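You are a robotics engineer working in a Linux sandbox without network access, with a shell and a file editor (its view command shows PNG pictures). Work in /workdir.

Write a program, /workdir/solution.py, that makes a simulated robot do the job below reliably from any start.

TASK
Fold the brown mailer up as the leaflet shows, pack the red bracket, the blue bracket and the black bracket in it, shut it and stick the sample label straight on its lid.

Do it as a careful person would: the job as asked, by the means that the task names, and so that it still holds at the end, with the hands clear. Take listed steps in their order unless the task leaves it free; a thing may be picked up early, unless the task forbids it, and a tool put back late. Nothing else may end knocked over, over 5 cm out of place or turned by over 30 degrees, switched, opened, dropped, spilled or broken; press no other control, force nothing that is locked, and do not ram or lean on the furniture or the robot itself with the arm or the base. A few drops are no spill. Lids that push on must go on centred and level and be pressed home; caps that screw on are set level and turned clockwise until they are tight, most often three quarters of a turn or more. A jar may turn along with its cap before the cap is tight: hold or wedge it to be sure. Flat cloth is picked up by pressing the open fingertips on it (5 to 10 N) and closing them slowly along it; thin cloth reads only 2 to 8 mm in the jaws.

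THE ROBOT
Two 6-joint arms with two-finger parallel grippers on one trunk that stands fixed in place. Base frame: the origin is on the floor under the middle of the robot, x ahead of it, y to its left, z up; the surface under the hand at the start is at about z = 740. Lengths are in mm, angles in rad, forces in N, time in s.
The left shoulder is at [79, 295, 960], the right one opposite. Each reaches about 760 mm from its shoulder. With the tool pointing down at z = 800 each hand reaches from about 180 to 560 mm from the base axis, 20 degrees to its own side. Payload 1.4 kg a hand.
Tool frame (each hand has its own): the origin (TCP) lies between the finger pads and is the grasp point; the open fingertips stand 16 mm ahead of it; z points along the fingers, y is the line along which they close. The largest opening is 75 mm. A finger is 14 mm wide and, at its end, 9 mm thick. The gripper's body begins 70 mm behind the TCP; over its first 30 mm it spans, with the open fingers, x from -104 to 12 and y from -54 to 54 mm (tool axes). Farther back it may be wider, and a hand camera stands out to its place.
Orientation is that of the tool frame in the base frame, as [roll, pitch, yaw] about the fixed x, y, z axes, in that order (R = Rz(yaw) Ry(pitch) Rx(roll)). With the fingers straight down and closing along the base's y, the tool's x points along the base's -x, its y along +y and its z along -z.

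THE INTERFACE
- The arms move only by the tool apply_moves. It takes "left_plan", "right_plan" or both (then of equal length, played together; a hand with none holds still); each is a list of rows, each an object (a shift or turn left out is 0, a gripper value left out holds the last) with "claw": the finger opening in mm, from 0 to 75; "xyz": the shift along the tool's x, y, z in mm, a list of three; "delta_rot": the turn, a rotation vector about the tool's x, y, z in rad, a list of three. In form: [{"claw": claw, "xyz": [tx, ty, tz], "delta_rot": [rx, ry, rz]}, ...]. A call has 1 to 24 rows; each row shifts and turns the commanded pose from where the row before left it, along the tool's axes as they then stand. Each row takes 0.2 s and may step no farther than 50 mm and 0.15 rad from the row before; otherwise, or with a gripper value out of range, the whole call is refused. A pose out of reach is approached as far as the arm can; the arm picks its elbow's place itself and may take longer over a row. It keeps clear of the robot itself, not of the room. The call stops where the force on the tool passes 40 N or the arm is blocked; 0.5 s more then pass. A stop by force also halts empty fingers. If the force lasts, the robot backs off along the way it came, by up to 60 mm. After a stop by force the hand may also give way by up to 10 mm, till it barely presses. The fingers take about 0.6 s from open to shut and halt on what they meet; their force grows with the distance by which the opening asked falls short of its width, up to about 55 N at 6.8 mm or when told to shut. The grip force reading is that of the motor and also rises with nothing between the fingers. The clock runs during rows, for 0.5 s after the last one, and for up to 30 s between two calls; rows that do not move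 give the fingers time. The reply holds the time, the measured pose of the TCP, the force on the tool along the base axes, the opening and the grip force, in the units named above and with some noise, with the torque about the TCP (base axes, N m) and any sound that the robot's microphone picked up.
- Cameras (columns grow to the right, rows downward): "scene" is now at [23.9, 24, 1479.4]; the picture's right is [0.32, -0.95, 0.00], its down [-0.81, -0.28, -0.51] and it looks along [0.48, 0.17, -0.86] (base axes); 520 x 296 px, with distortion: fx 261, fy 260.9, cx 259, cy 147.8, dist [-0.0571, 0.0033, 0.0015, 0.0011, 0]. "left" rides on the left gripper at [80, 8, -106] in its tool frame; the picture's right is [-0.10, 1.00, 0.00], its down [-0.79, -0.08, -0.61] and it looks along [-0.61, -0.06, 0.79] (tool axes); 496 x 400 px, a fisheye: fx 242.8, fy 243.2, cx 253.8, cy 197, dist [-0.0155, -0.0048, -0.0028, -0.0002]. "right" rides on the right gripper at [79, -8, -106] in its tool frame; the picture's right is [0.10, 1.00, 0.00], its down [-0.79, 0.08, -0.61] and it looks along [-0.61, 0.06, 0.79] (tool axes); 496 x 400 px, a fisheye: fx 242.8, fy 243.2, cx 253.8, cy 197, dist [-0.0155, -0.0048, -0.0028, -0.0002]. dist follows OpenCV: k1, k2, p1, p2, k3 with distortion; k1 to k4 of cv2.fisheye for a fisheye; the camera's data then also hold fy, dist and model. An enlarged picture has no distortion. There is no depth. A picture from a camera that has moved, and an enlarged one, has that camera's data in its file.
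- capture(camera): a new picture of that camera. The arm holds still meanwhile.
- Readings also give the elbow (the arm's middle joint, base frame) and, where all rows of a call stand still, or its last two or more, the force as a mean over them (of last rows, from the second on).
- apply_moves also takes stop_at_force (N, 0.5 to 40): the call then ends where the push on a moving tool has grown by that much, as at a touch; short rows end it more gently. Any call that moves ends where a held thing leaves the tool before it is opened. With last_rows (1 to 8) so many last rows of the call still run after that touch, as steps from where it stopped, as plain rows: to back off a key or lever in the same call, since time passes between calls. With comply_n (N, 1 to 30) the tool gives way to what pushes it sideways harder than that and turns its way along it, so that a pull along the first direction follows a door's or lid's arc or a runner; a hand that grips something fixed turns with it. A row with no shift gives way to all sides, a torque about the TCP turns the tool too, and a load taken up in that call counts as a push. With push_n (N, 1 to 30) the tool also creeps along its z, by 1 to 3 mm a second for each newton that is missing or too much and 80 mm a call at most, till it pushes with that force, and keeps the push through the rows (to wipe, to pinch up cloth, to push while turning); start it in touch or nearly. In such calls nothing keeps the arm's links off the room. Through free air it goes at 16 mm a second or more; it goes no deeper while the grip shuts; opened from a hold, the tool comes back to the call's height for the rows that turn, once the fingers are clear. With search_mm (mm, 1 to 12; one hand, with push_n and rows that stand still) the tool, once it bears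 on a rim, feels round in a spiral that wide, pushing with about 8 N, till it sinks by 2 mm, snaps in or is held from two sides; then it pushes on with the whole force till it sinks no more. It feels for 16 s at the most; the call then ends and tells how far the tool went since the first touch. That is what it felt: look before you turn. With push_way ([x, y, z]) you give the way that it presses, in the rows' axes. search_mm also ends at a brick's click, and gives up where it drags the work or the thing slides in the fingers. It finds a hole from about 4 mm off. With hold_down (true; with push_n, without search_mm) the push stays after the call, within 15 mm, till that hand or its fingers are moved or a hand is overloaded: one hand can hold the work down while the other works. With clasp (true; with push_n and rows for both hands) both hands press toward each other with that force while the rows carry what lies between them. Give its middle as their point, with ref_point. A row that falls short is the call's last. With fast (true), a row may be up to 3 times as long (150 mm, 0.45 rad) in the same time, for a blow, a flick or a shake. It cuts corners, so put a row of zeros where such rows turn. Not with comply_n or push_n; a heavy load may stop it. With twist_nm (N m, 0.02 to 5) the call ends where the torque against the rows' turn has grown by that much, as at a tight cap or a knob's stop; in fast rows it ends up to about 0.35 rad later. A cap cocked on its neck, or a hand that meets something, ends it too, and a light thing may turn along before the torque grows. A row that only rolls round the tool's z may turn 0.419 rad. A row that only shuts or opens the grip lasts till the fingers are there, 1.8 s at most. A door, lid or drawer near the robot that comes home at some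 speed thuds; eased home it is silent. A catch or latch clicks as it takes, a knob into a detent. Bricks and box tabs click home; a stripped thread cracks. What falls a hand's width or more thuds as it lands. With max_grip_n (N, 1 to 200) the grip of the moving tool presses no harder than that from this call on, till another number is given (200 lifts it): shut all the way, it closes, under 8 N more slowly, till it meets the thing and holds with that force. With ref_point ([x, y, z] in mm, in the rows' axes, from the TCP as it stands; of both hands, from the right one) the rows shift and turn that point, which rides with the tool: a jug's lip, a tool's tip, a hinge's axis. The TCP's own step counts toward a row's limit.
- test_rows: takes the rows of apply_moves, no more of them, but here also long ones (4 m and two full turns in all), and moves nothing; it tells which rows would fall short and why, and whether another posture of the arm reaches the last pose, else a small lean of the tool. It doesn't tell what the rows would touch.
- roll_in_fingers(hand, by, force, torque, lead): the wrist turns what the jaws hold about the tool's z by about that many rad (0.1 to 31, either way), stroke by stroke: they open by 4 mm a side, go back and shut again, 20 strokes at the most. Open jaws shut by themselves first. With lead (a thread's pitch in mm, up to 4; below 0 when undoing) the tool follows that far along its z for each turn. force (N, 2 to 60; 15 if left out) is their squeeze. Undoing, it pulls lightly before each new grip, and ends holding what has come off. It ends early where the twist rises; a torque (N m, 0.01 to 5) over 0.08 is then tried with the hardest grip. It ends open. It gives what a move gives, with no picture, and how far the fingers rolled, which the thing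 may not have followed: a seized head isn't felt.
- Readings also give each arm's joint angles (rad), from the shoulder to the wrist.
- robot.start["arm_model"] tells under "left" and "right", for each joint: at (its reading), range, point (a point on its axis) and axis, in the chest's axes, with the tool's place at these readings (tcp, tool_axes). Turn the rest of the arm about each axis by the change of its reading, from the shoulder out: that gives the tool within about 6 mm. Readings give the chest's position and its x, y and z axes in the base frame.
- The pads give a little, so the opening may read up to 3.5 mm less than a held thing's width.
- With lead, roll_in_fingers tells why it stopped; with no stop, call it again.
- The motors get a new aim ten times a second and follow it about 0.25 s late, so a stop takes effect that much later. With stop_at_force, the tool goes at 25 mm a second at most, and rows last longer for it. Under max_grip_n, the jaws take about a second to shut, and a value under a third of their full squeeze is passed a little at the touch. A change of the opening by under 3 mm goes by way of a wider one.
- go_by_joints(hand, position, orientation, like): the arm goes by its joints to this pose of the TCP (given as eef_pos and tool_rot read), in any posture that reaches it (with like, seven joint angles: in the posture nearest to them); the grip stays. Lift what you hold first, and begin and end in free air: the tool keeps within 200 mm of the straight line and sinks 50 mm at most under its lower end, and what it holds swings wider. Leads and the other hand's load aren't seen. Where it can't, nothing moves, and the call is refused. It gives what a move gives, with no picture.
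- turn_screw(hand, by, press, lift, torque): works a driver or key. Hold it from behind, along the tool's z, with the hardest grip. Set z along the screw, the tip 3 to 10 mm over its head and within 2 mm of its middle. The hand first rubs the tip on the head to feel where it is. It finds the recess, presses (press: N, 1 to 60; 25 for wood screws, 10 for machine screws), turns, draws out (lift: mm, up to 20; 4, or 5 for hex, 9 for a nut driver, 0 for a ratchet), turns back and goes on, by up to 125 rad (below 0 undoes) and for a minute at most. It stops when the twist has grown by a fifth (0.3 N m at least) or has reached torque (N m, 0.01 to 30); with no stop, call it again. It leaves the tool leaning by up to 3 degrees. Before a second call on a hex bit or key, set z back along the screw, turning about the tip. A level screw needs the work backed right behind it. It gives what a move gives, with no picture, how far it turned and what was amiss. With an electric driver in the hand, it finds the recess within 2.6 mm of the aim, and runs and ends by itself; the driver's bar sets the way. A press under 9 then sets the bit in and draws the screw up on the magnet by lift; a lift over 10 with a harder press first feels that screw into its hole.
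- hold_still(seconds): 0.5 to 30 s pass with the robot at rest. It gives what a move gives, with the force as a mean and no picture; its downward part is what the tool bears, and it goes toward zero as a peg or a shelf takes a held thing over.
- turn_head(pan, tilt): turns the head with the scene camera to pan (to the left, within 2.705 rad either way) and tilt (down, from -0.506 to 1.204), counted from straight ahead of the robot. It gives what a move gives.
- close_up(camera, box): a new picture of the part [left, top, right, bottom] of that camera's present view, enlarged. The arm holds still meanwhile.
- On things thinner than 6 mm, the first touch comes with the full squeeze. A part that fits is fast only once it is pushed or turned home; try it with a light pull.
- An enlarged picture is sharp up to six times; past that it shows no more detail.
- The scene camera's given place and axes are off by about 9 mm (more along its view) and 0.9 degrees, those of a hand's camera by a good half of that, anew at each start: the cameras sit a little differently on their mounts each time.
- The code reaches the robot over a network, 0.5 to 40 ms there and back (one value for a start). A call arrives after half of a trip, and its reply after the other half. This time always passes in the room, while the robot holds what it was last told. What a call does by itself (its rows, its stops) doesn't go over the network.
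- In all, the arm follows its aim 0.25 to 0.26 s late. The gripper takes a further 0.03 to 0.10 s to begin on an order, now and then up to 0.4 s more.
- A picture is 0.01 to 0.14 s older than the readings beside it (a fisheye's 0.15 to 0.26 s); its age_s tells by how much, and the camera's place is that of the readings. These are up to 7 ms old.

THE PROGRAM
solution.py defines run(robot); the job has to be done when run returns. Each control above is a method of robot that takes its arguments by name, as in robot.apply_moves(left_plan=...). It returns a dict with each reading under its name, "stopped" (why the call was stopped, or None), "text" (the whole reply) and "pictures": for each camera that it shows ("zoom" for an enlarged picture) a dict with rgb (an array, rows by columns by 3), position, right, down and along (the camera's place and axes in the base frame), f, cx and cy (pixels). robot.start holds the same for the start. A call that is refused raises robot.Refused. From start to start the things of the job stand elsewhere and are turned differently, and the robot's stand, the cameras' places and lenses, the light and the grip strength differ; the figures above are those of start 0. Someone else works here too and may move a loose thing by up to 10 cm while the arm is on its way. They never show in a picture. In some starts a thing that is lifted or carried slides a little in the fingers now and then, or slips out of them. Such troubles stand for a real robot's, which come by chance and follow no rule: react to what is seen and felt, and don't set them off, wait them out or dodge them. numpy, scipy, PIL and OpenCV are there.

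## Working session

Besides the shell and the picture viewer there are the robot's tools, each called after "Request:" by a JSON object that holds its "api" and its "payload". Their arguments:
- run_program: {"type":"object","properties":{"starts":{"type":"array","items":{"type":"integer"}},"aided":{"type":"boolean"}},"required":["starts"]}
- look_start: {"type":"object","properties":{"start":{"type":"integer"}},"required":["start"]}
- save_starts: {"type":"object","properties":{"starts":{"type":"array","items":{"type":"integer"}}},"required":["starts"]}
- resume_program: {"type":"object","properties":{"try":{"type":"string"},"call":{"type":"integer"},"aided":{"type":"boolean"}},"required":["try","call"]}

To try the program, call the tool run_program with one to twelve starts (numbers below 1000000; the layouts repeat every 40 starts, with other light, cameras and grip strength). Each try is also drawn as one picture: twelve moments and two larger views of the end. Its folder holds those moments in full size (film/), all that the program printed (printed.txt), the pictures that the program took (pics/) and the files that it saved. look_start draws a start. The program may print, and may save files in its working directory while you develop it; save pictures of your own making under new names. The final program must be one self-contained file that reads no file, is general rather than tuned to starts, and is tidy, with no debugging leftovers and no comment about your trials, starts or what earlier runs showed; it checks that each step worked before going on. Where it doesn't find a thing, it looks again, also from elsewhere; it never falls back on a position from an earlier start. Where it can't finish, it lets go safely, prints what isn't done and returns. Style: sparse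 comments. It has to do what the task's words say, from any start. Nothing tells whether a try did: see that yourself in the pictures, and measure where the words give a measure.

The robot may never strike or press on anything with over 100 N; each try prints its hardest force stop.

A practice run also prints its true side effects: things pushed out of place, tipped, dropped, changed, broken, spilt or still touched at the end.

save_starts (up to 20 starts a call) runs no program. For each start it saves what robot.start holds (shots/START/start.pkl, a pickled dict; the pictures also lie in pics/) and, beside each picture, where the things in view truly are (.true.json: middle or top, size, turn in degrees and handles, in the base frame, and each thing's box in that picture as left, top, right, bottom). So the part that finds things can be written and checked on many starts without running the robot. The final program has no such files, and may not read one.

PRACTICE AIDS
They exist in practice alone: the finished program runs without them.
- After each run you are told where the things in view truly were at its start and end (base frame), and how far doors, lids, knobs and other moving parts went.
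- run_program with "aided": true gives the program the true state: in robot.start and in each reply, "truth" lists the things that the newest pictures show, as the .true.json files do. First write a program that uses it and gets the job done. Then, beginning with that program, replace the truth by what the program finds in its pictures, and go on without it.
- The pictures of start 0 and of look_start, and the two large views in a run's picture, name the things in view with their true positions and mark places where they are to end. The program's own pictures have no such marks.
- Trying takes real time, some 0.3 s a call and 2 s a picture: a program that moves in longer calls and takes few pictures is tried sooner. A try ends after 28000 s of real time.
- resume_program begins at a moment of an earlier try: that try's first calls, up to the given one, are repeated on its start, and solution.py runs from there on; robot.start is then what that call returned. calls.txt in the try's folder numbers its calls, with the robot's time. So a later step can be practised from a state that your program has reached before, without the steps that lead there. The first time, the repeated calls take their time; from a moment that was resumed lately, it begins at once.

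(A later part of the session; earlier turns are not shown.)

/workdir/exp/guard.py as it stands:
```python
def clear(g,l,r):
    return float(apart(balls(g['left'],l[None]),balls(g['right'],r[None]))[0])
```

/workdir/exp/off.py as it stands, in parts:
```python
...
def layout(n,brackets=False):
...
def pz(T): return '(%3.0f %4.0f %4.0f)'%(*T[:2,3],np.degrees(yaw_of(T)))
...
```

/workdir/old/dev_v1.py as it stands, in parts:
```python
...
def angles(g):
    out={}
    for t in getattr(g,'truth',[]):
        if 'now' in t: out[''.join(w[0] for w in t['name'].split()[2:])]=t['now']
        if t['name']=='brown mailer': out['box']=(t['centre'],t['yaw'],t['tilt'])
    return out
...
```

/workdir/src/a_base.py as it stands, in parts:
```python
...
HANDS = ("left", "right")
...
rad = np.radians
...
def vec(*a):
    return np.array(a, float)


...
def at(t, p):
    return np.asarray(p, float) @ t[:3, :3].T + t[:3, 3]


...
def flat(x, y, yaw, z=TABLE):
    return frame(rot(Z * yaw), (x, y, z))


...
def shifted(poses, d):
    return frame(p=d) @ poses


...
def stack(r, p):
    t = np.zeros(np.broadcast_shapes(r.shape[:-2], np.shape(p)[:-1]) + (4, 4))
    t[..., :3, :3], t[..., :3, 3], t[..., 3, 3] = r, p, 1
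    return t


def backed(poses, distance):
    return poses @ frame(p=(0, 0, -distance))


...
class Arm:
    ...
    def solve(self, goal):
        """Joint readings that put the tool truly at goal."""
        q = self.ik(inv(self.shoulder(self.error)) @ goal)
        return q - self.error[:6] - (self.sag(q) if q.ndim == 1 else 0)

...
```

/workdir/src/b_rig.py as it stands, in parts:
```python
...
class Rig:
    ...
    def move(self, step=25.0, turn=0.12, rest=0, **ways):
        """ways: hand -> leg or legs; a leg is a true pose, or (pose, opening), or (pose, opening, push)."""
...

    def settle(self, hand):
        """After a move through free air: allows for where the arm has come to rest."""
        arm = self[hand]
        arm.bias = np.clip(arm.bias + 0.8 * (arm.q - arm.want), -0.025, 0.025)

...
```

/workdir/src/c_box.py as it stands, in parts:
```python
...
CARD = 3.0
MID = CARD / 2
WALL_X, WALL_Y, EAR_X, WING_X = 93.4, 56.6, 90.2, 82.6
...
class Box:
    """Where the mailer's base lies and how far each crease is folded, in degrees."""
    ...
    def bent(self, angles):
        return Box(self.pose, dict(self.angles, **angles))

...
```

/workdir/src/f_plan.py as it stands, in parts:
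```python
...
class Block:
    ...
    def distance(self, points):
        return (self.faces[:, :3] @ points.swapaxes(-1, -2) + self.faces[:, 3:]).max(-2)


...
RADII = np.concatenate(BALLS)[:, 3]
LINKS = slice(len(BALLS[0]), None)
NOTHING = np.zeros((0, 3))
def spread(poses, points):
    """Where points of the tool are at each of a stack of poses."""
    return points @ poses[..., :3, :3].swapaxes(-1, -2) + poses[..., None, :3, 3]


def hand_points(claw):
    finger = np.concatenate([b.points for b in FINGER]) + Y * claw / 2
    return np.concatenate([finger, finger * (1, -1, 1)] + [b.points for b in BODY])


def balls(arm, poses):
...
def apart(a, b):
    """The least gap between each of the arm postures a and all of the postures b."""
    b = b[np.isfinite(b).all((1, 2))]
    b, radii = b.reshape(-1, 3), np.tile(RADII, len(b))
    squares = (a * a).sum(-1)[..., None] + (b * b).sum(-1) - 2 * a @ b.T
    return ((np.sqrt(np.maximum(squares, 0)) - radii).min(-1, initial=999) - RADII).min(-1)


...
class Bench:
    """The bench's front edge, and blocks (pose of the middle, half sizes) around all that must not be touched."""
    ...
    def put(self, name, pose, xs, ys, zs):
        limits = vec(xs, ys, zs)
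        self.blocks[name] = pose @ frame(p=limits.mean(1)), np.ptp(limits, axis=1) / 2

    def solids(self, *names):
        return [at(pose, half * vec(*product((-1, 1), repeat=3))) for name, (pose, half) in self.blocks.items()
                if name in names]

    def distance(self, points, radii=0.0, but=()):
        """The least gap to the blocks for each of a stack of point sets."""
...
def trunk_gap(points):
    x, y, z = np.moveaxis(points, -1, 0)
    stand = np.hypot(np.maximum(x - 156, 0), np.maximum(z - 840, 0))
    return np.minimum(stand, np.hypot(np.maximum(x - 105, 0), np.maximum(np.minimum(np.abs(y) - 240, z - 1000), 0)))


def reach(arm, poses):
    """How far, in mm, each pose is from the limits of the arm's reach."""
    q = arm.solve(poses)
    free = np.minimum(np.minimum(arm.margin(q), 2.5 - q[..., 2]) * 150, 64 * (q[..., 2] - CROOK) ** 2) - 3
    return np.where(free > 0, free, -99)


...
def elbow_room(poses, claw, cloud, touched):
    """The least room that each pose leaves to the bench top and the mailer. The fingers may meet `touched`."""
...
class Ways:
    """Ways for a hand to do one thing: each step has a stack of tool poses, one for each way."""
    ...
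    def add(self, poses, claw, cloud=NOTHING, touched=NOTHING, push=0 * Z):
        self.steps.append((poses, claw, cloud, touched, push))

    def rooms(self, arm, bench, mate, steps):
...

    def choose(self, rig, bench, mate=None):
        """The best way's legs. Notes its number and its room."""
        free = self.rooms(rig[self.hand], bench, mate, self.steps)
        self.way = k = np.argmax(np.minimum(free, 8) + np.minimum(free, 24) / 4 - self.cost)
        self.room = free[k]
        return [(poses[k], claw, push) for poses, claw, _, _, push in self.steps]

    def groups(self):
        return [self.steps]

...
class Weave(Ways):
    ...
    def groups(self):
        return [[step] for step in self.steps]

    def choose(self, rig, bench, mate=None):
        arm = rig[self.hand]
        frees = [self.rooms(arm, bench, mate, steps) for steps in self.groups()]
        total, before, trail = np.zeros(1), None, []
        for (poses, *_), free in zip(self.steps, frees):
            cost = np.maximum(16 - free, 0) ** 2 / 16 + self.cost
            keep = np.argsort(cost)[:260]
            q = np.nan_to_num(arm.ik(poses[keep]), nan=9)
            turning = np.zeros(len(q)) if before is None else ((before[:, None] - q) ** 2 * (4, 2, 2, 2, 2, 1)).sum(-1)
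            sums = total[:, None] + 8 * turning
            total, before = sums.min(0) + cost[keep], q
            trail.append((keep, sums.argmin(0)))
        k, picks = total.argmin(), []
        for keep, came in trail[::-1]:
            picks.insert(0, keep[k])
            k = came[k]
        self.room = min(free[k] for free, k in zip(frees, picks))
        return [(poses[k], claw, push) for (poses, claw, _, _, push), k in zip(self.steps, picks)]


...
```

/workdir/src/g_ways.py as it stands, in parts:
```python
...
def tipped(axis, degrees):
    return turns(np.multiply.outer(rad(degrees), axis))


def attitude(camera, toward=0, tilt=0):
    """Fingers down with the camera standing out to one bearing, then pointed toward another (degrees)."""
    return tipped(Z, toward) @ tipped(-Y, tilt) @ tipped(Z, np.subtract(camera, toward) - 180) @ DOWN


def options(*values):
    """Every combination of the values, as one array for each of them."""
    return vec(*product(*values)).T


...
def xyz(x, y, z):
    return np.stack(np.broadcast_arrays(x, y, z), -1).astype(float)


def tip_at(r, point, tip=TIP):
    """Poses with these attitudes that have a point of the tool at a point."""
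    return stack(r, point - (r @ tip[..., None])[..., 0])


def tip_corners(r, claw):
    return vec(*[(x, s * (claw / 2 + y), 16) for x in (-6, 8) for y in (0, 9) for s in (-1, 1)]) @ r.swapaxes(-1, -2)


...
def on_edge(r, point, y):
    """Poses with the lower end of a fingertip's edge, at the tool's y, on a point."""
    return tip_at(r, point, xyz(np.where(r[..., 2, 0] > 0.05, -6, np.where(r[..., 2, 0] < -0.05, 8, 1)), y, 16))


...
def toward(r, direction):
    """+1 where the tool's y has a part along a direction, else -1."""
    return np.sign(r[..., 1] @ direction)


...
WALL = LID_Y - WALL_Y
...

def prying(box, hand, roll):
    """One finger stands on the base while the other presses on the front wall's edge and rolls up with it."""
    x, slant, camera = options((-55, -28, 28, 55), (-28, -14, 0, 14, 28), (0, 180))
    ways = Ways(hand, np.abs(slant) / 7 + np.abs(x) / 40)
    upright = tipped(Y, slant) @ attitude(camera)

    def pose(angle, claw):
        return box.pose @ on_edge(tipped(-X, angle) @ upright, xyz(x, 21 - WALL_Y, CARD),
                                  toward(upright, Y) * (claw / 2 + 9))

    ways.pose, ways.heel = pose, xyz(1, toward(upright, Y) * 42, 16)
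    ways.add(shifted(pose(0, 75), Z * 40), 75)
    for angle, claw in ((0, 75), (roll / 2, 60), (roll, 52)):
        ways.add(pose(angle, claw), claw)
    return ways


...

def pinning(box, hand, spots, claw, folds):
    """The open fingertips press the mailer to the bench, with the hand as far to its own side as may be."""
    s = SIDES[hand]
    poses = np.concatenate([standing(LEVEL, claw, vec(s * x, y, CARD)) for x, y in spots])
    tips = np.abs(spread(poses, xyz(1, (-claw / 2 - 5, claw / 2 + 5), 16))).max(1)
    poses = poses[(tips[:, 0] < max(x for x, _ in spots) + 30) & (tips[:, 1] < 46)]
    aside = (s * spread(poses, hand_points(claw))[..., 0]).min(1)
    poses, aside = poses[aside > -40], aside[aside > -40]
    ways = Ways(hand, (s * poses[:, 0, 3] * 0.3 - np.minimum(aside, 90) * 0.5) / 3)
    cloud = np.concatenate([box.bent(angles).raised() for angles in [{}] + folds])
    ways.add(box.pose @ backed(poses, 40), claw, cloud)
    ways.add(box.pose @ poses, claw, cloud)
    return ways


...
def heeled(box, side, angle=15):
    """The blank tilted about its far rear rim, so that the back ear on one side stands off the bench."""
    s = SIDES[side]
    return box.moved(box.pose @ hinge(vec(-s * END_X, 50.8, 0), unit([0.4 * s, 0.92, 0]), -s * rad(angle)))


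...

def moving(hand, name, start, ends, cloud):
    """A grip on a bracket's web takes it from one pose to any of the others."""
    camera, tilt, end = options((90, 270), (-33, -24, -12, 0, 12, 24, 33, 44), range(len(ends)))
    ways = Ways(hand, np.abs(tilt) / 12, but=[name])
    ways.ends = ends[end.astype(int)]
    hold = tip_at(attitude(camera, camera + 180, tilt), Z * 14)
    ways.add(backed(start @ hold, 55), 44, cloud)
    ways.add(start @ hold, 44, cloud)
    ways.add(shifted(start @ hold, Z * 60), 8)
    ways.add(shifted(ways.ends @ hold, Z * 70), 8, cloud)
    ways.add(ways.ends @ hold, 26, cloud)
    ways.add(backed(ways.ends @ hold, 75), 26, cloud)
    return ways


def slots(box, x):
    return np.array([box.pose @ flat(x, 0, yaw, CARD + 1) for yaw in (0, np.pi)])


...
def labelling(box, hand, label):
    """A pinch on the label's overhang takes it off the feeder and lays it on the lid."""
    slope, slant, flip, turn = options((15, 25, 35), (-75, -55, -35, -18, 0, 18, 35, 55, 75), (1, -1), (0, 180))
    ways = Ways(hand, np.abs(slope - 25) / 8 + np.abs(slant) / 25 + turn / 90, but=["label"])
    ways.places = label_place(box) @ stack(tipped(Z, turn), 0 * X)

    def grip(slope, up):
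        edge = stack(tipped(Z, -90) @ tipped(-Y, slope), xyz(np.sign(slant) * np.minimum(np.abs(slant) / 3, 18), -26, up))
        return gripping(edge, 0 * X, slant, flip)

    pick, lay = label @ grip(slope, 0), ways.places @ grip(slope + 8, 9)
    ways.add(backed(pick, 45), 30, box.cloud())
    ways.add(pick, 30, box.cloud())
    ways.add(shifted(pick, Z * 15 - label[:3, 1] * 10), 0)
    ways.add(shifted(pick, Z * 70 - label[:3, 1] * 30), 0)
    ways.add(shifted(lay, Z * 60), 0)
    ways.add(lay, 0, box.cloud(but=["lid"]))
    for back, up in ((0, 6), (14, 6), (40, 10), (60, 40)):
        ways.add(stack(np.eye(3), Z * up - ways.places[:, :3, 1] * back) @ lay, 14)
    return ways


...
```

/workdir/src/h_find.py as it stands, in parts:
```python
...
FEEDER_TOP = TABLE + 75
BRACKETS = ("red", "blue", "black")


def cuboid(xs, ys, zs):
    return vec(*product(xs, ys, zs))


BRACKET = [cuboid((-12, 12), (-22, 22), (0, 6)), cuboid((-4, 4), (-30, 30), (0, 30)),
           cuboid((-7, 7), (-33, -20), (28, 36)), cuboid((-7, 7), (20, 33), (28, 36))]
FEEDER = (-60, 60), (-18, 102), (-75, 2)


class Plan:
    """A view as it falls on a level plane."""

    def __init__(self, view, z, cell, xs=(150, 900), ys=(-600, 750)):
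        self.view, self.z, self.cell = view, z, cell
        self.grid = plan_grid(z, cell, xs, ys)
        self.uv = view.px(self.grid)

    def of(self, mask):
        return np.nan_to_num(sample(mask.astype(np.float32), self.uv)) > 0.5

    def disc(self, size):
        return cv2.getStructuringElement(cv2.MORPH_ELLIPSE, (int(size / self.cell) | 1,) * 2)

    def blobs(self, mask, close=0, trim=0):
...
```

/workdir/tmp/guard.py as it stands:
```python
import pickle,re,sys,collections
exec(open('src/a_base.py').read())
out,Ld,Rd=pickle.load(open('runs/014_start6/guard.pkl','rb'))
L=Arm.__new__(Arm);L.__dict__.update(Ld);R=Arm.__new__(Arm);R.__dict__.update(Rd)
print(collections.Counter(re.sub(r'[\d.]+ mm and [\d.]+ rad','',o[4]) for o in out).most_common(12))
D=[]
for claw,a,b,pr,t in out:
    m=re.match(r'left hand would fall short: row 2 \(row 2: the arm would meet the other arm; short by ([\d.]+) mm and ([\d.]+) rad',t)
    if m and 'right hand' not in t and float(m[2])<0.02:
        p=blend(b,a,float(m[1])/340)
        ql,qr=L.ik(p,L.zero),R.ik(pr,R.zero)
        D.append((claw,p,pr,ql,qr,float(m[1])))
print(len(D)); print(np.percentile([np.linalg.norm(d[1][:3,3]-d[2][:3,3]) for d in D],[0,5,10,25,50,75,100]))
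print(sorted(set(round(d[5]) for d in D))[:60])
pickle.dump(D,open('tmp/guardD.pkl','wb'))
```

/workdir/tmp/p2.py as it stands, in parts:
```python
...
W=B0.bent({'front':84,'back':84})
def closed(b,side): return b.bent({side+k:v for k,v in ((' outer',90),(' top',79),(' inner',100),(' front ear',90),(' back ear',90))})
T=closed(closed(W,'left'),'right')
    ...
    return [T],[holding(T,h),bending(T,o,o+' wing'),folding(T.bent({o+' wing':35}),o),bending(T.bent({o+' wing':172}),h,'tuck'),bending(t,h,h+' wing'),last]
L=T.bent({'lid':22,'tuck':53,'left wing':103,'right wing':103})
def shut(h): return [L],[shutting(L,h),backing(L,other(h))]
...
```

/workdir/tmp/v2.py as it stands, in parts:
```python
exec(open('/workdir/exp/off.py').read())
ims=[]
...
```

View /workdir/start0/pics/000_scene.png

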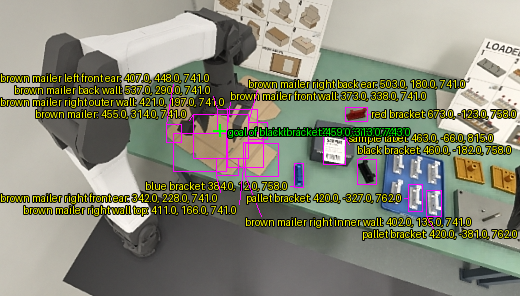

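```bash
cd /workdir && df -h . | tail -1 && du -sh runs && python3 - <<'E'
import re
s=open('src/g_ways.py').read()
old=s[s.index('def prying'):s.index('def pinning')]
new='''def prying(box, hand):
    """One finger stands on the base while the other presses on the front wall's edge and rolls up with it."""
    x, slant, camera, roll = options((-55, -28, 28, 55), (-28, -14, 0, 14, 28), (0, 180), (22, 30, 38, 46))
    ways = Ways(hand, np.abs(slant) / 7 + np.abs(x) / 40 - np.minimum(roll, 32 + box.angles["front"]) / 3 + roll / 12)
    upright = tipped(Y, slant) @ attitude(camera)

    def pose(angle, claw):
        return box.pose @ on_edge(tipped(-X, angle) @ upright, xyz(x, 21 - WALL_Y, CARD),
                                  toward(upright, Y) * (claw / 2 + 9))

    ways.pose, ways.roll, ways.heel = pose, roll, xyz(1, toward(upright, Y) * 42, 16)
    ways.add(shifted(pose(0, 75), Z * 40), 75)
    for angle, claw in ((0, 75), (roll / 2, 64), (roll, 56)):
        ways.add(pose(angle, claw), claw)
    return ways


def scooping(box, hand):
    """One finger slips under the raised front wall; the jaws shut and swing it upright."""
    tilts = [t for t in (36, 28, 20, 12, 4) if 53 <= t + box.angles["front"] <= 98] or [36]
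    x, slant, camera, tilt = options((-68, -48, -28, 28, 48, 68), (-40, -27, -14, 0, 14, 27, 40), (0, 180), tilts)
    ways = Ways(hand, np.abs(slant) / 7 + np.abs(x) / 40 + (max(tilts) - tilt) / 6)
    upright = tipped(Y, slant) @ attitude(camera)
    r, angle = tipped(X, tilt) @ upright, rad(box.angles["front"])
    low = np.maximum(9 * np.sin(rad(tilt)) + 1, WALL * np.sin(angle) - 22)
    y = -WALL_Y - WALL * np.cos(angle) + (WALL * np.sin(angle) - low) * np.tan(rad(tilt))
    for out, up in ((10, 50), (12, 8), (9, 0), (0, 0)):
        ways.add(box.pose @ on_edge(r, xyz(x, y - out, low + up), -toward(upright, Y) * 15), 30)
    for lean in (tilt, tilt / 2, 0 * tilt):
        point = xyz(x, -WALL_Y, MID) + (WALL - 16) * xyz(0, -np.sin(rad(lean)), np.cos(rad(lean)))
        ways.add(box.pose @ tip_at(tipped(X, lean) @ upright, point), 0)
    return ways


'''
s=s.replace(old,new)
old=s[s.index('def moving'):s.index('def slots')]
new='''def cuboid(xs, ys, zs):
    return vec(*product(xs, ys, zs))


def moving(hand, name, start, ends, cloud):
    """A grip on a bracket's web takes it from one pose to any of the others. Jaws set askew turn it as they shut."""
    camera, tilt, twist, end = options((90, 270), (-46, -36, -24, -12, 0, 12, 24, 36, 46), (-45, -24, 0, 24, 45),
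                                       range(len(ends)))
    ways = Ways(hand, np.abs(tilt) / 12 + np.abs(twist) / 9, but=[name])
    ways.ends = ends[end.astype(int)]
    hold = tip_at(attitude(camera, camera + 180, tilt), Z * 14)
    pick = start @ stack(tipped(Z, twist), 0 * X) @ hold
    own = at(start, np.r_[cuboid((-7, 7), (-33, -20, 20, 33), (8, 22, 36)), cuboid((-12, 12), (-22, 0, 22), [6])])
    ways.add(backed(pick, 60), 60, cloud)
    ways.add(pick, 60, np.r_[cloud, own])
    ways.add(shifted(pick, Z * 60), 8)
    ways.add(shifted(ways.ends @ hold, Z * 70), 8, cloud)
    ways.add(ways.ends @ hold, 26, cloud)
    ways.add(backed(ways.ends @ hold, 75), 26, cloud)
    return ways


'''
s=s.replace(old,new)
open('src/g_ways.py','w').write(s)
s=open('src/h_find.py').read()
s=s.replace('''def cuboid(xs, ys, zs):
    return vec(*product(xs, ys, zs))


BRACKET =''','BRACKET =').replace('"black")\n\n\nBRACKET =','"black")\nBRACKET =')
open('src/h_find.py','w').write(s)
E
cat > tmp/q1.py <<'E'
exec(open('/workdir/exp/off.py').read())
T=Box(flat(420,20,rad(-90))).bent({'front':84,'back':84})
for side in HANDS: T=T.bent({side+k:v for k,v in ((' outer',90),(' top',79),(' inner',100),(' front ear',90),(' back ear',90))})
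for n in range(40):
    rig,b,box,B,lab=layout(n,True); line='%2d f%3.0f'%(n,b.front)
    b.put('leaflet',np.eye(4),(b.front+460,1500),(-900,900),(600,1050))
    for c,p in B.items():
        r=[]
        for h in HANDS:
            w=moving(h,c,p,slots(T,0)[:1],NOTHING); r.append(w.rooms(rig[h],b,None,w.steps[:3]).max())
        line+=' %s %s %3.0f%s'%(c[:3],pz(p),max(r),'LR'[int(np.argmax(r))] if r[1]<6 else ' ')
    r=[]
    for h in HANDS:
        w=labelling(T,h,lab); r.append(w.rooms(rig[h],b,None,w.steps[:4]).max())
    print(line,'lab',pz(lab),'%3.0f %3.0f'%tuple(r))
E
python3 tmp/q1.py
```

```text
/dev/vda        252G  2.0G   80G   3% /
451M	runs
 0 f290 red (673 -123 -148) -19R blu (384   12  -72)  18  bla (460 -182  123)   7  lab (463  -66  -83)   1  -4
 1 f190 red (275  -84  -68)  18  blu (436 -114   73)  18  bla (452   89  -61)  18  lab (534   54 -100)  -5  -5
 2 f285 red (392  -94   -6)  18  blu (465   75  -50)  18  bla (352   83  161)  18  lab (627  105 -123)   6 -12
 3 f240 red (337   16  -76)  18  blu (368 -122  -20)  18  bla (567 -151   92)  18  lab (525   -8  -73)  -3  -4
 4 f285 red (360   16  -96)   8  blu (370  -50   73)  10  bla (460 -139   37)  18  lab (590 -102  -70) -11   8
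 5 f255 red (312 -198   -6)  18  blu (480  -72   41)  18  bla (345 -109  161)  18  lab (445 -232  -55)   3   5
 6 f295 red (473 -246   -1)  10  blu (364 -201  106)  15  bla (401 -269  -48)  15  lab (614 -165  -74) -20   8
 7 f290 red (361    7   73)  18  blu (453  -27   80)  16  bla (357 -282   65)  10  lab (458 -154 -122)   7   6
 8 f245 red (341  -51   98)  16  blu (399 -117 -109)  12  bla (379 -206   37)  18  lab (502 -132  -65)   7   5
 9 f355 red (448  -11 -116)  18  blu (401 -157  -39)  18  bla (646 -160   95)   0R lab (625  -52  -94) -14 -13
10 f260 red (294 -107  175)  18  blu (441 -193  -25)  18  bla (349 -281   49)  10  lab (563  -57 -110)  -7  -4
11 f200 red (396 -100 -151)  18  blu (406 -191   70)  10  bla (306 -162   86)  18  lab (509 -153  -70)   7   5
12 f300 red (478 -102  -43)  18  blu (538 -336   37)  10  bla (399 -252   38)  18  lab (617 -220  -89)   0   8
13 f255 red (474  -72  -11)  -1R blu (312  -95  -91)  18  bla (350 -219   17)  18  lab (532  -51  -83)  -5   2
14 f290 red (506 -126  -99)   2R blu (465   37  -95)  18  bla (395  -26  -92)  18  lab (611  -14  -77) -12  -4
15 f315 red (474   -1  112)  18  blu (352   72  -22)  18  bla (371  -56   55)  18  lab (594  -27 -114) -11 -11
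16 f340 red (532  -75 -164)  18  blu (468 -211   18)  18  bla (440  -72 -155)  18  lab (678 -155 -101)  -3   6
17 f285 red (345    5   58)  18  blu (635 -202  101)  -3R bla (391  -75   85)  10  lab (450 -186  -81)   7 -10
18 f290 red (364  -11   82)  18  blu (444  -30  -15)   8  bla (444 -165   83)  15  lab (564  -81  -69)  -8   5
19 f250 red (323   24 -176)  18  blu (432   50  -67)  18  bla (338 -126  156)  18  lab (495 -103  -57)   6   5
20 f205 red (484  105  168)  18  blu (257 -154  -65)  18  bla (351  -36   24)  18  lab (480  -89 -117)   4  -2
21 f250 red (429   67   -5)  10L blu (506   47   98)  16  bla (398 -126  104)  18  lab (522  -89  -62)  -2   5
22 f235 red (341 -170  -79)  18  blu (429 -232  -17)  18  bla (323  -75 -169)  18  lab (561 -126  -76)   2   6
23 f200 red (356 -220   70)   4L blu (327 -299   84) -13R bla (304 -122  -16)  18  lab (437 -170  -75)   7  -8
24 f355 red (382   82  176)  18  blu (627 -133   63)   6  bla (466  -69   30)  18  lab (666   19 -101)   4 -12
25 f195 red (384 -105  125)  18  blu (498  -57 -138)  18  bla (283 -175 -177)  18  lab (476 -219  -85)   7  -9
26 f245 red (339 -134  114)  11  blu (378   -9  172)  18  bla (341 -221   43)  18  lab (461 -158  -73)   7  -9
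27 f365 red (400   29  -75)  11  blu (542   23  -50)   6  bla (413  -59 -154)  18  lab (622  -44  -88) -14 -12
28 f320 red (578 -227  -92)  11  blu (454 -134  -53)  18  bla (411 -236  -66)  18  lab (620 -106  -74) -13   7
29 f270 red (297  -23  -38)  18  blu (532 -200  -91)  18  bla (380 -186  -62)  18  lab (568  -62  -81)  -8   2
30 f245 red (388  -96 -167)   2L blu (404 -185  -84)  12  bla (310  -97   86)  18  lab (497  -62 -115)   5   5
31 f225 red (339 -274   93)   6R blu (324  -80 -126)  18  bla (515 -137  -88)   9  lab (439 -268  -82)   6  -6
32 f365 red (562  115   15)  18L blu (538  -72  -12)   2R bla (442 -130    5)  18  lab (598  -54  -85) -12   2
33 f240 red (465   52  -23)  18L blu (328 -170   78)  10  bla (306   26  122)  18  lab (423  -95  -97)   7  -0
34 f295 red (455   33   95)  18  blu (392  -70  -60)  18  bla (387 -172  -58)  18  lab (534 -110 -104)  -1  -7
35 f280 red (392   26   13)  18  blu (507    3   16)  18L bla (402  -64  -68)  14  lab (588  -48  -97) -12 -10
36 f355 red (422 -191   90)   3L blu (647   26   36)  14L bla (378  -39 -154)  18  lab (601 -104  -82)  -2   5
37 f415 red (646   54  -16)   2L blu (483  -73   90)  18  bla (612 -158   50)   8  lab (735   38 -102)   6   2
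38 f250 red (316 -170  -11)  18  blu (440 -279 -141)  10  bla (407 -167    7)  18  lab (572 -117  -94)  -7   6
39 f200 red (350  -98  -72)  18  blu (530 -329  -54)  18  bla (242 -257  156)  18  lab (441 -147  -70)   7   4
```

```bash
cd /workdir && cat >> exp/off.py <<'E'
def why(rig,b,w,steps=None,top=3,mate=None):
    steps=steps or w.steps; arm=rig[w.hand]; out={}
    for poses,claw,cloud,touched,_ in steps:
        q=arm.solve(poses); bl=balls(arm,poses); hp=spread(poses,hand_points(claw))
        d={'reach':reach(arm,poses),'trunk':(trunk_gap(bl)-RADII).min(1),'own':elbow_room(poses,claw,cloud,touched)}
        for n in b.blocks:
            if n in w.but: continue
            o=Bench(); o.blocks={n:b.blocks[n]}; d[n]=np.minimum(o.distance(hp,4),np.nan_to_num(o.distance(np.nan_to_num(bl[:,LINKS]),RADII[LINKS]+4)))
        if mate is not None: d['mate']=apart(bl,mate)-22
        for k,v in d.items(): out[k]=np.minimum(out.get(k,99),np.nan_to_num(v,nan=-99))
    tot=np.min(list(out.values()),0)
    print('   reachable',(out['reach']>0).sum(),'of',len(tot))
    for k in np.argsort(-tot)[:top]:
        p=steps[min(1,len(steps)-1)][0][k]
        print('   ',k,{n:int(v[k]) for n,v in out.items() if v[k]<10},'z',p[:3,2].round(2),'x',p[:3,0].round(2))
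E
cat > tmp/q2.py <<'E'
exec(open('/workdir/exp/off.py').read())
T=Box(flat(420,300,rad(-90))).bent({'front':84,'back':84})
for n,c in ((0,'red'),(9,'black'),(13,'red'),(17,'blue'),(23,'blue'),(32,'blue')):
    rig,b,box,B,lab=layout(n,True); b.put('leaflet',np.eye(4),(b.front+460,1500),(-900,900),(600,1050))
    w=moving('right',c,B[c],slots(T,0)[:1],NOTHING); print(n,c,pz(B[c]),pz(lab)); why(rig,b,w,w.steps[:3],2)
for n in (9,15,27,35,1):
    rig,b,box,B,lab=layout(n); b.put('leaflet',np.eye(4),(b.front+460,1500),(-900,900),(600,1050))
    for h in HANDS:
        w=labelling(T,h,lab); print(n,h,pz(lab)); why(rig,b,w,w.steps[:4],2)
E
python3 tmp/q2.py
```

```text
0 red (673 -123 -148) (463  -66  -83)
   reachable 1 of 90
    89 {'own': 1, 'feeder': -36, 'label': -11} z [ 0.7  -0.16 -0.69] x [-0.68  0.16 -0.72]
    0 {'reach': -99, 'trunk': -99, 'own': -5, 'leaflet': -30} z [-0.16 -0.7  -0.69] x [-0.16 -0.68  0.72]
9 black (646 -160   95) (625  -52  -94)
   reachable 9 of 90
    39 {'own': 1, 'feeder': 6, 'tray': 0} z [ 0.38  0.45 -0.81] x [-0.52 -0.62 -0.59]
    38 {'feeder': 3, 'tray': 0} z [ 0.51  0.28 -0.81] x [-0.71 -0.39 -0.59]
13 red (474  -72  -11) (532  -51  -83)
   reachable 43 of 90
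    80 {'own': 1, 'feeder': 6, 'label': 0} z [ 0.49  0.33 -0.81] x [-0.67 -0.45 -0.59]
    81 {'feeder': 2, 'label': 0} z [ 0.34  0.48 -0.81] x [-0.46 -0.66 -0.59]
17 blue (635 -202  101) (450 -186  -81)
   reachable 11 of 90
    38 {'feeder': -2} z [ 0.48  0.34 -0.81] x [-0.66 -0.46 -0.59]
    39 {'own': 1, 'feeder': -4} z [ 0.33  0.49 -0.81] x [-0.45 -0.67 -0.59]
23 blue (327 -299   84) (437 -170  -75)
   reachable 23 of 90
    20 {'own': 1, 'tray': -32} z [ 0.  0. -1.] x [-0.63  0.78  0.  ]
    21 {'tray': -32} z [ 0.  0. -1.] x [-0.87  0.5   0.  ]
32 blue (538  -72  -12) (598  -54  -85)
   reachable 18 of 90
    85 {'own': 1, 'label': 3, 'black': 4} z [ 0.6   0.39 -0.69] x [-0.58 -0.38 -0.72]
    81 {'feeder': 3, 'label': 0, 'tray': 5} z [ 0.35  0.48 -0.81] x [-0.48 -0.65 -0.59]
9 left (625  -52  -94)
   reachable 64 of 108
    19 {'feeder': 7} z [ 0.96 -0.07 -0.26] x [-0.07 -1.    0.  ]
    18 {'feeder': 7} z [ 0.96 -0.07 -0.26] x [-0.07 -1.    0.  ]
9 right (625  -52  -94)
   reachable 68 of 108
    19 {'feeder': 7} z [ 0.96 -0.07 -0.26] x [-0.07 -1.    0.  ]
    18 {'feeder': 7} z [ 0.96 -0.07 -0.26] x [-0.07 -1.    0.  ]
15 left (594  -27 -114)
   reachable 72 of 108
    19 {'feeder': 7} z [ 0.88 -0.39 -0.26] x [-0.41 -0.91  0.  ]
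    18 {'feeder': 7} z [ 0.88 -0.39 -0.26] x [-0.41 -0.91  0.  ]
15 right (594  -27 -114)
   reachable 42 of 108
    18 {'feeder': 7} z [ 0.88 -0.39 -0.26] x [-0.41 -0.91  0.  ]
    19 {'feeder': 7} z [ 0.88 -0.39 -0.26] x [-0.41 -0.91  0.  ]
27 left (622  -44  -88)
   reachable 58 of 108
    18 {'feeder': 7} z [ 0.97  0.03 -0.26] x [ 0.03 -1.    0.  ]
    19 {'feeder': 7} z [ 0.97  0.03 -0.26] x [ 0.03 -1.    0.  ]
27 right (622  -44  -88)
   reachable 70 of 108
    18 {'feeder': 7} z [ 0.97  0.03 -0.26] x [ 0.03 -1.    0.  ]
    19 {'feeder': 7} z [ 0.97  0.03 -0.26] x [ 0.03 -1.    0.  ]
35 left (588  -48  -97)
   reachable 68 of 108
    19 {'feeder': 7} z [ 0.96 -0.12 -0.26] x [-0.12 -0.99  0.  ]
    18 {'feeder': 7} z [ 0.96 -0.12 -0.26] x [-0.12 -0.99  0.  ]
35 right (588  -48  -97)
   reachable 64 of 108
    19 {'feeder': 7} z [ 0.96 -0.12 -0.26] x [-0.12 -0.99  0.  ]
    18 {'feeder': 7} z [ 0.96 -0.12 -0.26] x [-0.12 -0.99  0.  ]
1 left (534   54 -100)
   reachable 58 of 108
    17 {'feeder': 7} z [ 0.95 -0.17 -0.26] x [0.17 0.98 0.  ]
    16 {'feeder': 7} z [ 0.95 -0.17 -0.26] x [0.17 0.98 0.  ]
1 right (534   54 -100)
   reachable 48 of 108
    54 {'feeder': 7} z [ 0.89 -0.16 -0.42] x [-0.17 -0.98  0.  ]
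    55 {'feeder': 7} z [ 0.89 -0.16 -0.42] x [-0.17 -0.98  0.  ]
```

```bash
cd /workdir && python3 - <<'E'
s=open('src/g_ways.py').read()
old=s[s.index('def moving'):s.index('def slots')]
new='''def moving(hand, name, start, ends, cloud):
    """A grip on a bracket's web takes it from one pose to any of the others. Jaws set askew turn it as they shut."""
    camera, tilt, twist, lean, end = options((90, 270), (-46, -36, -24, -12, 0, 12, 24, 36, 46), (-42, -22, 0, 22, 42),
                                             (-42, -22, 0, 22, 42), range(len(ends)))
    ways = Ways(hand, np.abs(tilt) / 12 + np.abs(twist) / 9 + np.abs(lean) / 5, but=[name])
    ways.ends = ends[end.astype(int)]
    r = attitude(camera, camera + 180, tilt)
    hold = tip_at(r, Z * 14)
    pick = start @ tip_at(tipped(Z, twist) @ tipped(Y, lean) @ r, xyz(-lean / 20, 0, 14 + np.abs(lean) / 7))
    own = at(start, np.r_[cuboid((-7, 7), (-33, -20, 20, 33), (8, 22, 36)), cuboid((-12, 12), (-22, 0, 22), [6])])
    claw = 46 + np.abs(twist) / 2.5 - np.abs(lean) / 4
    ways.add(backed(pick, 60), claw, cloud)
    ways.add(pick, claw, cloud, own)
    ways.add(shifted(pick, Z * 60), 8)
    ways.add(shifted(ways.ends @ hold, Z * 70), 8, cloud)
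    ways.add(ways.ends @ hold, 26, cloud)
    ways.add(backed(ways.ends @ hold, 75), 26, cloud)
    return ways


'''
print(old)
E
grep -n "claw" src/f_plan.py
```

```text
def moving(hand, name, start, ends, cloud):
    """A grip on a bracket's web takes it from one pose to any of the others. Jaws set askew turn it as they shut."""
    camera, tilt, twist, end = options((90, 270), (-46, -36, -24, -12, 0, 12, 24, 36, 46), (-45, -24, 0, 24, 45),
                                       range(len(ends)))
    ways = Ways(hand, np.abs(tilt) / 12 + np.abs(twist) / 9, but=[name])
    ways.ends = ends[end.astype(int)]
    hold = tip_at(attitude(camera, camera + 180, tilt), Z * 14)
    pick = start @ stack(tipped(Z, twist), 0 * X) @ hold
    own = at(start, np.r_[cuboid((-7, 7), (-33, -20, 20, 33), (8, 22, 36)), cuboid((-12, 12), (-22, 0, 22), [6])])
    ways.add(backed(pick, 60), 60, cloud)
    ways.add(pick, 60, np.r_[cloud, own])
    ways.add(shifted(pick, Z * 60), 8)
    ways.add(shifted(ways.ends @ hold, Z * 70), 8, cloud)
    ways.add(ways.ends @ hold, 26, cloud)
    ways.add(backed(ways.ends @ hold, 75), 26, cloud)
    return ways



44:def hand_points(claw):
45:    finger = np.concatenate([b.points for b in FINGER]) + Y * claw / 2
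77:def gaps(poses, claw, cloud):
84:        points[..., 1] = np.abs(points[..., 1]) - claw / 2
132:def leeway(arm, bench, poses, claw, mate=None, but=()):
139:                 bench.distance(spread(poses[k], hand_points(claw)), 4, but),
145:def elbow_room(poses, claw, cloud, touched):
147:    upper = hand_points(claw)
150:    fingers, body = gaps(poses[k], claw, touched)
151:    free[k] = np.min([free[k], body, np.where(fingers > 0, 99, 12 + 4 * fingers), *gaps(poses[k], claw, cloud)], 0)
163:    def add(self, poses, claw, cloud=NOTHING, touched=NOTHING, push=0 * Z):
164:        self.steps.append((poses, claw, cloud, touched, push))
168:        for poses, claw, *_ in steps:
170:            free[k] = np.minimum(free[k], leeway(arm, bench, poses[k], claw, mate, self.but))
171:        for poses, claw, cloud, touched, _ in steps:
173:            free[k] = np.minimum(free[k], elbow_room(poses[k], claw, cloud, touched))
181:        return [(poses[k], claw, push) for poses, claw, _, _, push in self.steps]
199:                          lambda poses, claw: leeway(rig[self.hand], bench, poses, claw, but=self.but)):
200:                for poses, claw, *_ in steps:
202:                    free[n, k] = np.minimum(free[n, k], check(shifts[live[n]] @ poses[good[k]], claw))
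230:        return [(poses[k], claw, push) for (poses, claw, _, _, push), k in zip(self.steps, picks)]
288:def route(arm, bench, goal, claw, cloud, mate, but=()):
308:        wanted, widest = np.minimum(ends * 6 - 4, 22), max(claw, arm.claw)
312:            free = np.min([elbow_room(poses, widest, cloud, NOTHING), elbow_room(poses, claw, cloud, NOTHING),
```

```bash
cd /workdir && python3 - <<'E'
s=open('src/g_ways.py').read()
old=s[s.index('def moving'):s.index('def slots')]
new='''def moving(hand, name, start, ends, cloud, claw=48, twists=(-20, 0, 20), leans=(0,)):
    """A grip on a bracket's web takes it from one pose to any of the others. Jaws set askew turn it as they shut."""
    camera, tilt, twist, lean, end = options((90, 270), (-46, -36, -24, -12, 0, 12, 24, 36, 46), twists, leans,
                                             range(len(ends)))
    ways = Ways(hand, np.abs(tilt) / 12 + np.abs(twist) / 9 + np.abs(lean) / 5, but=[name])
    ways.ends, r = ends[end.astype(int)], attitude(camera, camera + 180, tilt)
    hold, askew = tip_at(r, Z * 14), tipped(Z, twist) @ tipped(Y, lean) @ r
    pick = tip_at(askew, xyz(-lean / 20, 0, 14))
    pick[:, 2, 3] += np.maximum(3 - pick[:, 2, 3] - tip_corners(askew, claw)[..., 2].min(1), 0)
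    pick = start @ pick
    own = at(start, np.r_[cuboid((-7, 7), (-33, -20, 20, 33), (8, 22, 36)), cuboid((-12, 12), (-22, 0, 22), [6])])
    ways.add(backed(pick, 60), claw, cloud)
    ways.add(pick, claw, cloud, own)
    ways.add(shifted(pick, Z * 60), 8)
    ways.add(shifted(ways.ends @ hold, Z * 70), 8, cloud)
    ways.add(ways.ends @ hold, 26, cloud)
    ways.add(backed(ways.ends @ hold, 75), 26, cloud)
    return ways


MANNERS = ({}, {"claw": 62, "twists": (-42, 42)}, {"claw": 38, "twists": (-35, -18, 0, 18, 35), "leans": (-42, -24, 24, 42)})


'''
s=s.replace(old,new)
s=s.replace('options((15, 25, 35), (-75, -55, -35, -18, 0, 18, 35, 55, 75), (1, -1), (0, 180))','options((25, 35, 45), (-75, -55, -35, -18, 0, 18, 35, 55, 75), (1, -1), (0, 180))')
s=s.replace('''    ways.add(backed(pick, 45), 30, box.cloud())
    ways.add(pick, 30, box.cloud())''','''    ways.add(backed(pick, 45), 30, box.cloud())
    ways.add(pick, 30, box.cloud())''')
open('src/g_ways.py','w').write(s)

s=open('src/f_plan.py').read()
old=s[s.index('    def choose(self, rig, bench, mate=None):\n        """The best way'):s.index('    def groups(self):\n        return [self.steps]')]
new='''    def straying(self, near):
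        """A cost for starting away from where the hand is."""
        return 0 if near is None else np.minimum(np.linalg.norm((self.steps[0][0] - near) * (20, 20, 20, 0.1), axis=(1, 2)), 6)

    def choose(self, rig, bench, mate=None, near=None):
        """Notes the best way's number, legs, room and score."""
        free = self.rooms(rig[self.hand], bench, mate, self.steps)
        scores = np.minimum(free, 8) + np.minimum(free, 24) / 4 + 3 * np.minimum(free, 0) - self.cost - self.straying(near)
        self.way = k = np.argmax(scores)
        self.room, self.score = free[k], scores[k]
        self.legs = [(poses[k], claw, push) for poses, claw, _, _, push in self.steps]
        return self

    def after(self, rig, bench, count):
        """The steps that follow the first few, of those ways that leave room in these."""
        free = self.rooms(rig[self.hand], bench, None, self.steps[:count])
        good, rest = free >= min(free.max() - 2, 4), Ways(self.hand, but=self.but)
        rest.steps = [(poses[good], *more) for poses, *more in self.steps[count:]]
        return rest

'''
s=s.replace(old,new)
s=s.replace('''    def choose(self, rig, bench, mate=None):
        arm = rig[self.hand]''','''    def choose(self, rig, bench, mate=None, near=None):
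        arm = rig[self.hand]''')
s=s.replace('''            cost = np.maximum(16 - free, 0) ** 2 / 16 + self.cost
''','''            cost = np.maximum(16 - free, 0) ** 2 / 16 + self.cost + (0 if trail else self.straying(near))
''')
s=s.replace('''        self.room = min(free[k] for free, k in zip(frees, picks))
        return [(poses[k], claw, push) for (poses, claw, _, _, push), k in zip(self.steps, picks)]''','''        self.room = self.score = min(free[k] for free, k in zip(frees, picks))
        self.legs = [(poses[k], claw, push) for (poses, claw, _, _, push), k in zip(self.steps, picks)]
        return self''')
s=s.replace('''    def solids(self, *names):''','''    def without(self, *names):
        bench = Bench()
        bench.front, bench.blocks = self.front, {name: block for name, block in self.blocks.items() if name not in names}
        return bench

    def solids(self, *names):''')
open('src/f_plan.py','w').write(s)

s=open('src/b_rig.py').read()
s=s.replace('''    def settle(self, hand):''','''    def go(self, hand, legs, step=6.0, turn=0.07, rest=1):
        self.move(step, turn, rest, **{hand: legs})

    def settle(self, hand):''')
open('src/b_rig.py','w').write(s)
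E
cat > tmp/q1.py <<'E'
exec(open('/workdir/exp/off.py').read())
T=Box(flat(420,20,rad(-90))).bent({'front':84,'back':84,'lid':97,'tuck':88,'left wing':90,'right wing':90})
for side in HANDS: T=T.bent({side+k:v for k,v in ((' outer',90),(' top',79),(' inner',100),(' front ear',90),(' back ear',90))})
for n in range(40):
    rig,b,box,B,lab=layout(n,True); line='%2d'%n
    b.put('leaflet',np.eye(4),(b.front+460,1500),(-900,900),(600,1050))
    for c,p in B.items():
        r=[[ (lambda w: w.rooms(rig[h],b,None,w.steps[:3]).max())(moving(h,c,p,slots(T,0)[:1],NOTHING,**m)) for h in HANDS] for m in MANNERS]
        if max(r[0])<5: line+=' %s %s %s'%(c[:3],pz(p),np.round(r).astype(int).tolist())
    r=[]; b=b.without(*B)
    for h in HANDS:
        w=labelling(T,h,lab); r.append(w.rooms(rig[h],b,None,w.steps[:4]).max())
    if len(line)>2 or max(r)<5: print(line,'lab',pz(lab),'%3.0f %3.0f'%tuple(r))
E
python3 tmp/q1.py
```

```text
 0 red (673 -123 -148) [[-99, -41], [-99, -19], [-18, 15]] lab (463  -66  -83)   1  -1
 1 lab (534   54 -100)   4   4
 3 lab (525   -8  -73)   0   2
 9 bla (646 -160   95) [[-99, 1], [-99, 0], [-14, 14]] lab (625  -52  -94)   8   8
13 red (474  -72  -11) [[-10, 1], [-2, -1], [9, 7]] lab (532  -51  -83)   3   4
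14 red (506 -126  -99) [[-4, -4], [-3, 0], [6, 5]] lab (611  -14  -77)   6   6
17 blu (635 -202  101) [[-99, -1], [-99, -5], [-15, 12]] lab (450 -186  -81)   7   3
20 lab (480  -89 -117)   4  -1
23 blu (327 -299   84) [[-99, -32], [-35, -13], [-14, -12]] lab (437 -170  -75)   7  -2
30 lab (497  -62 -115)   3   3
32 blu (538  -72  -12) [[-9, -1], [-2, 3], [6, 8]] lab (598  -54  -85)   6   7
36 red (422 -191   90) [[1, 1], [13, 13], [11, 11]] lab (601 -104  -82)   5   8
37 red (646   54  -16) [[-99, -99], [5, -99], [32, 27]] lab (735   38 -102)   8   7
```

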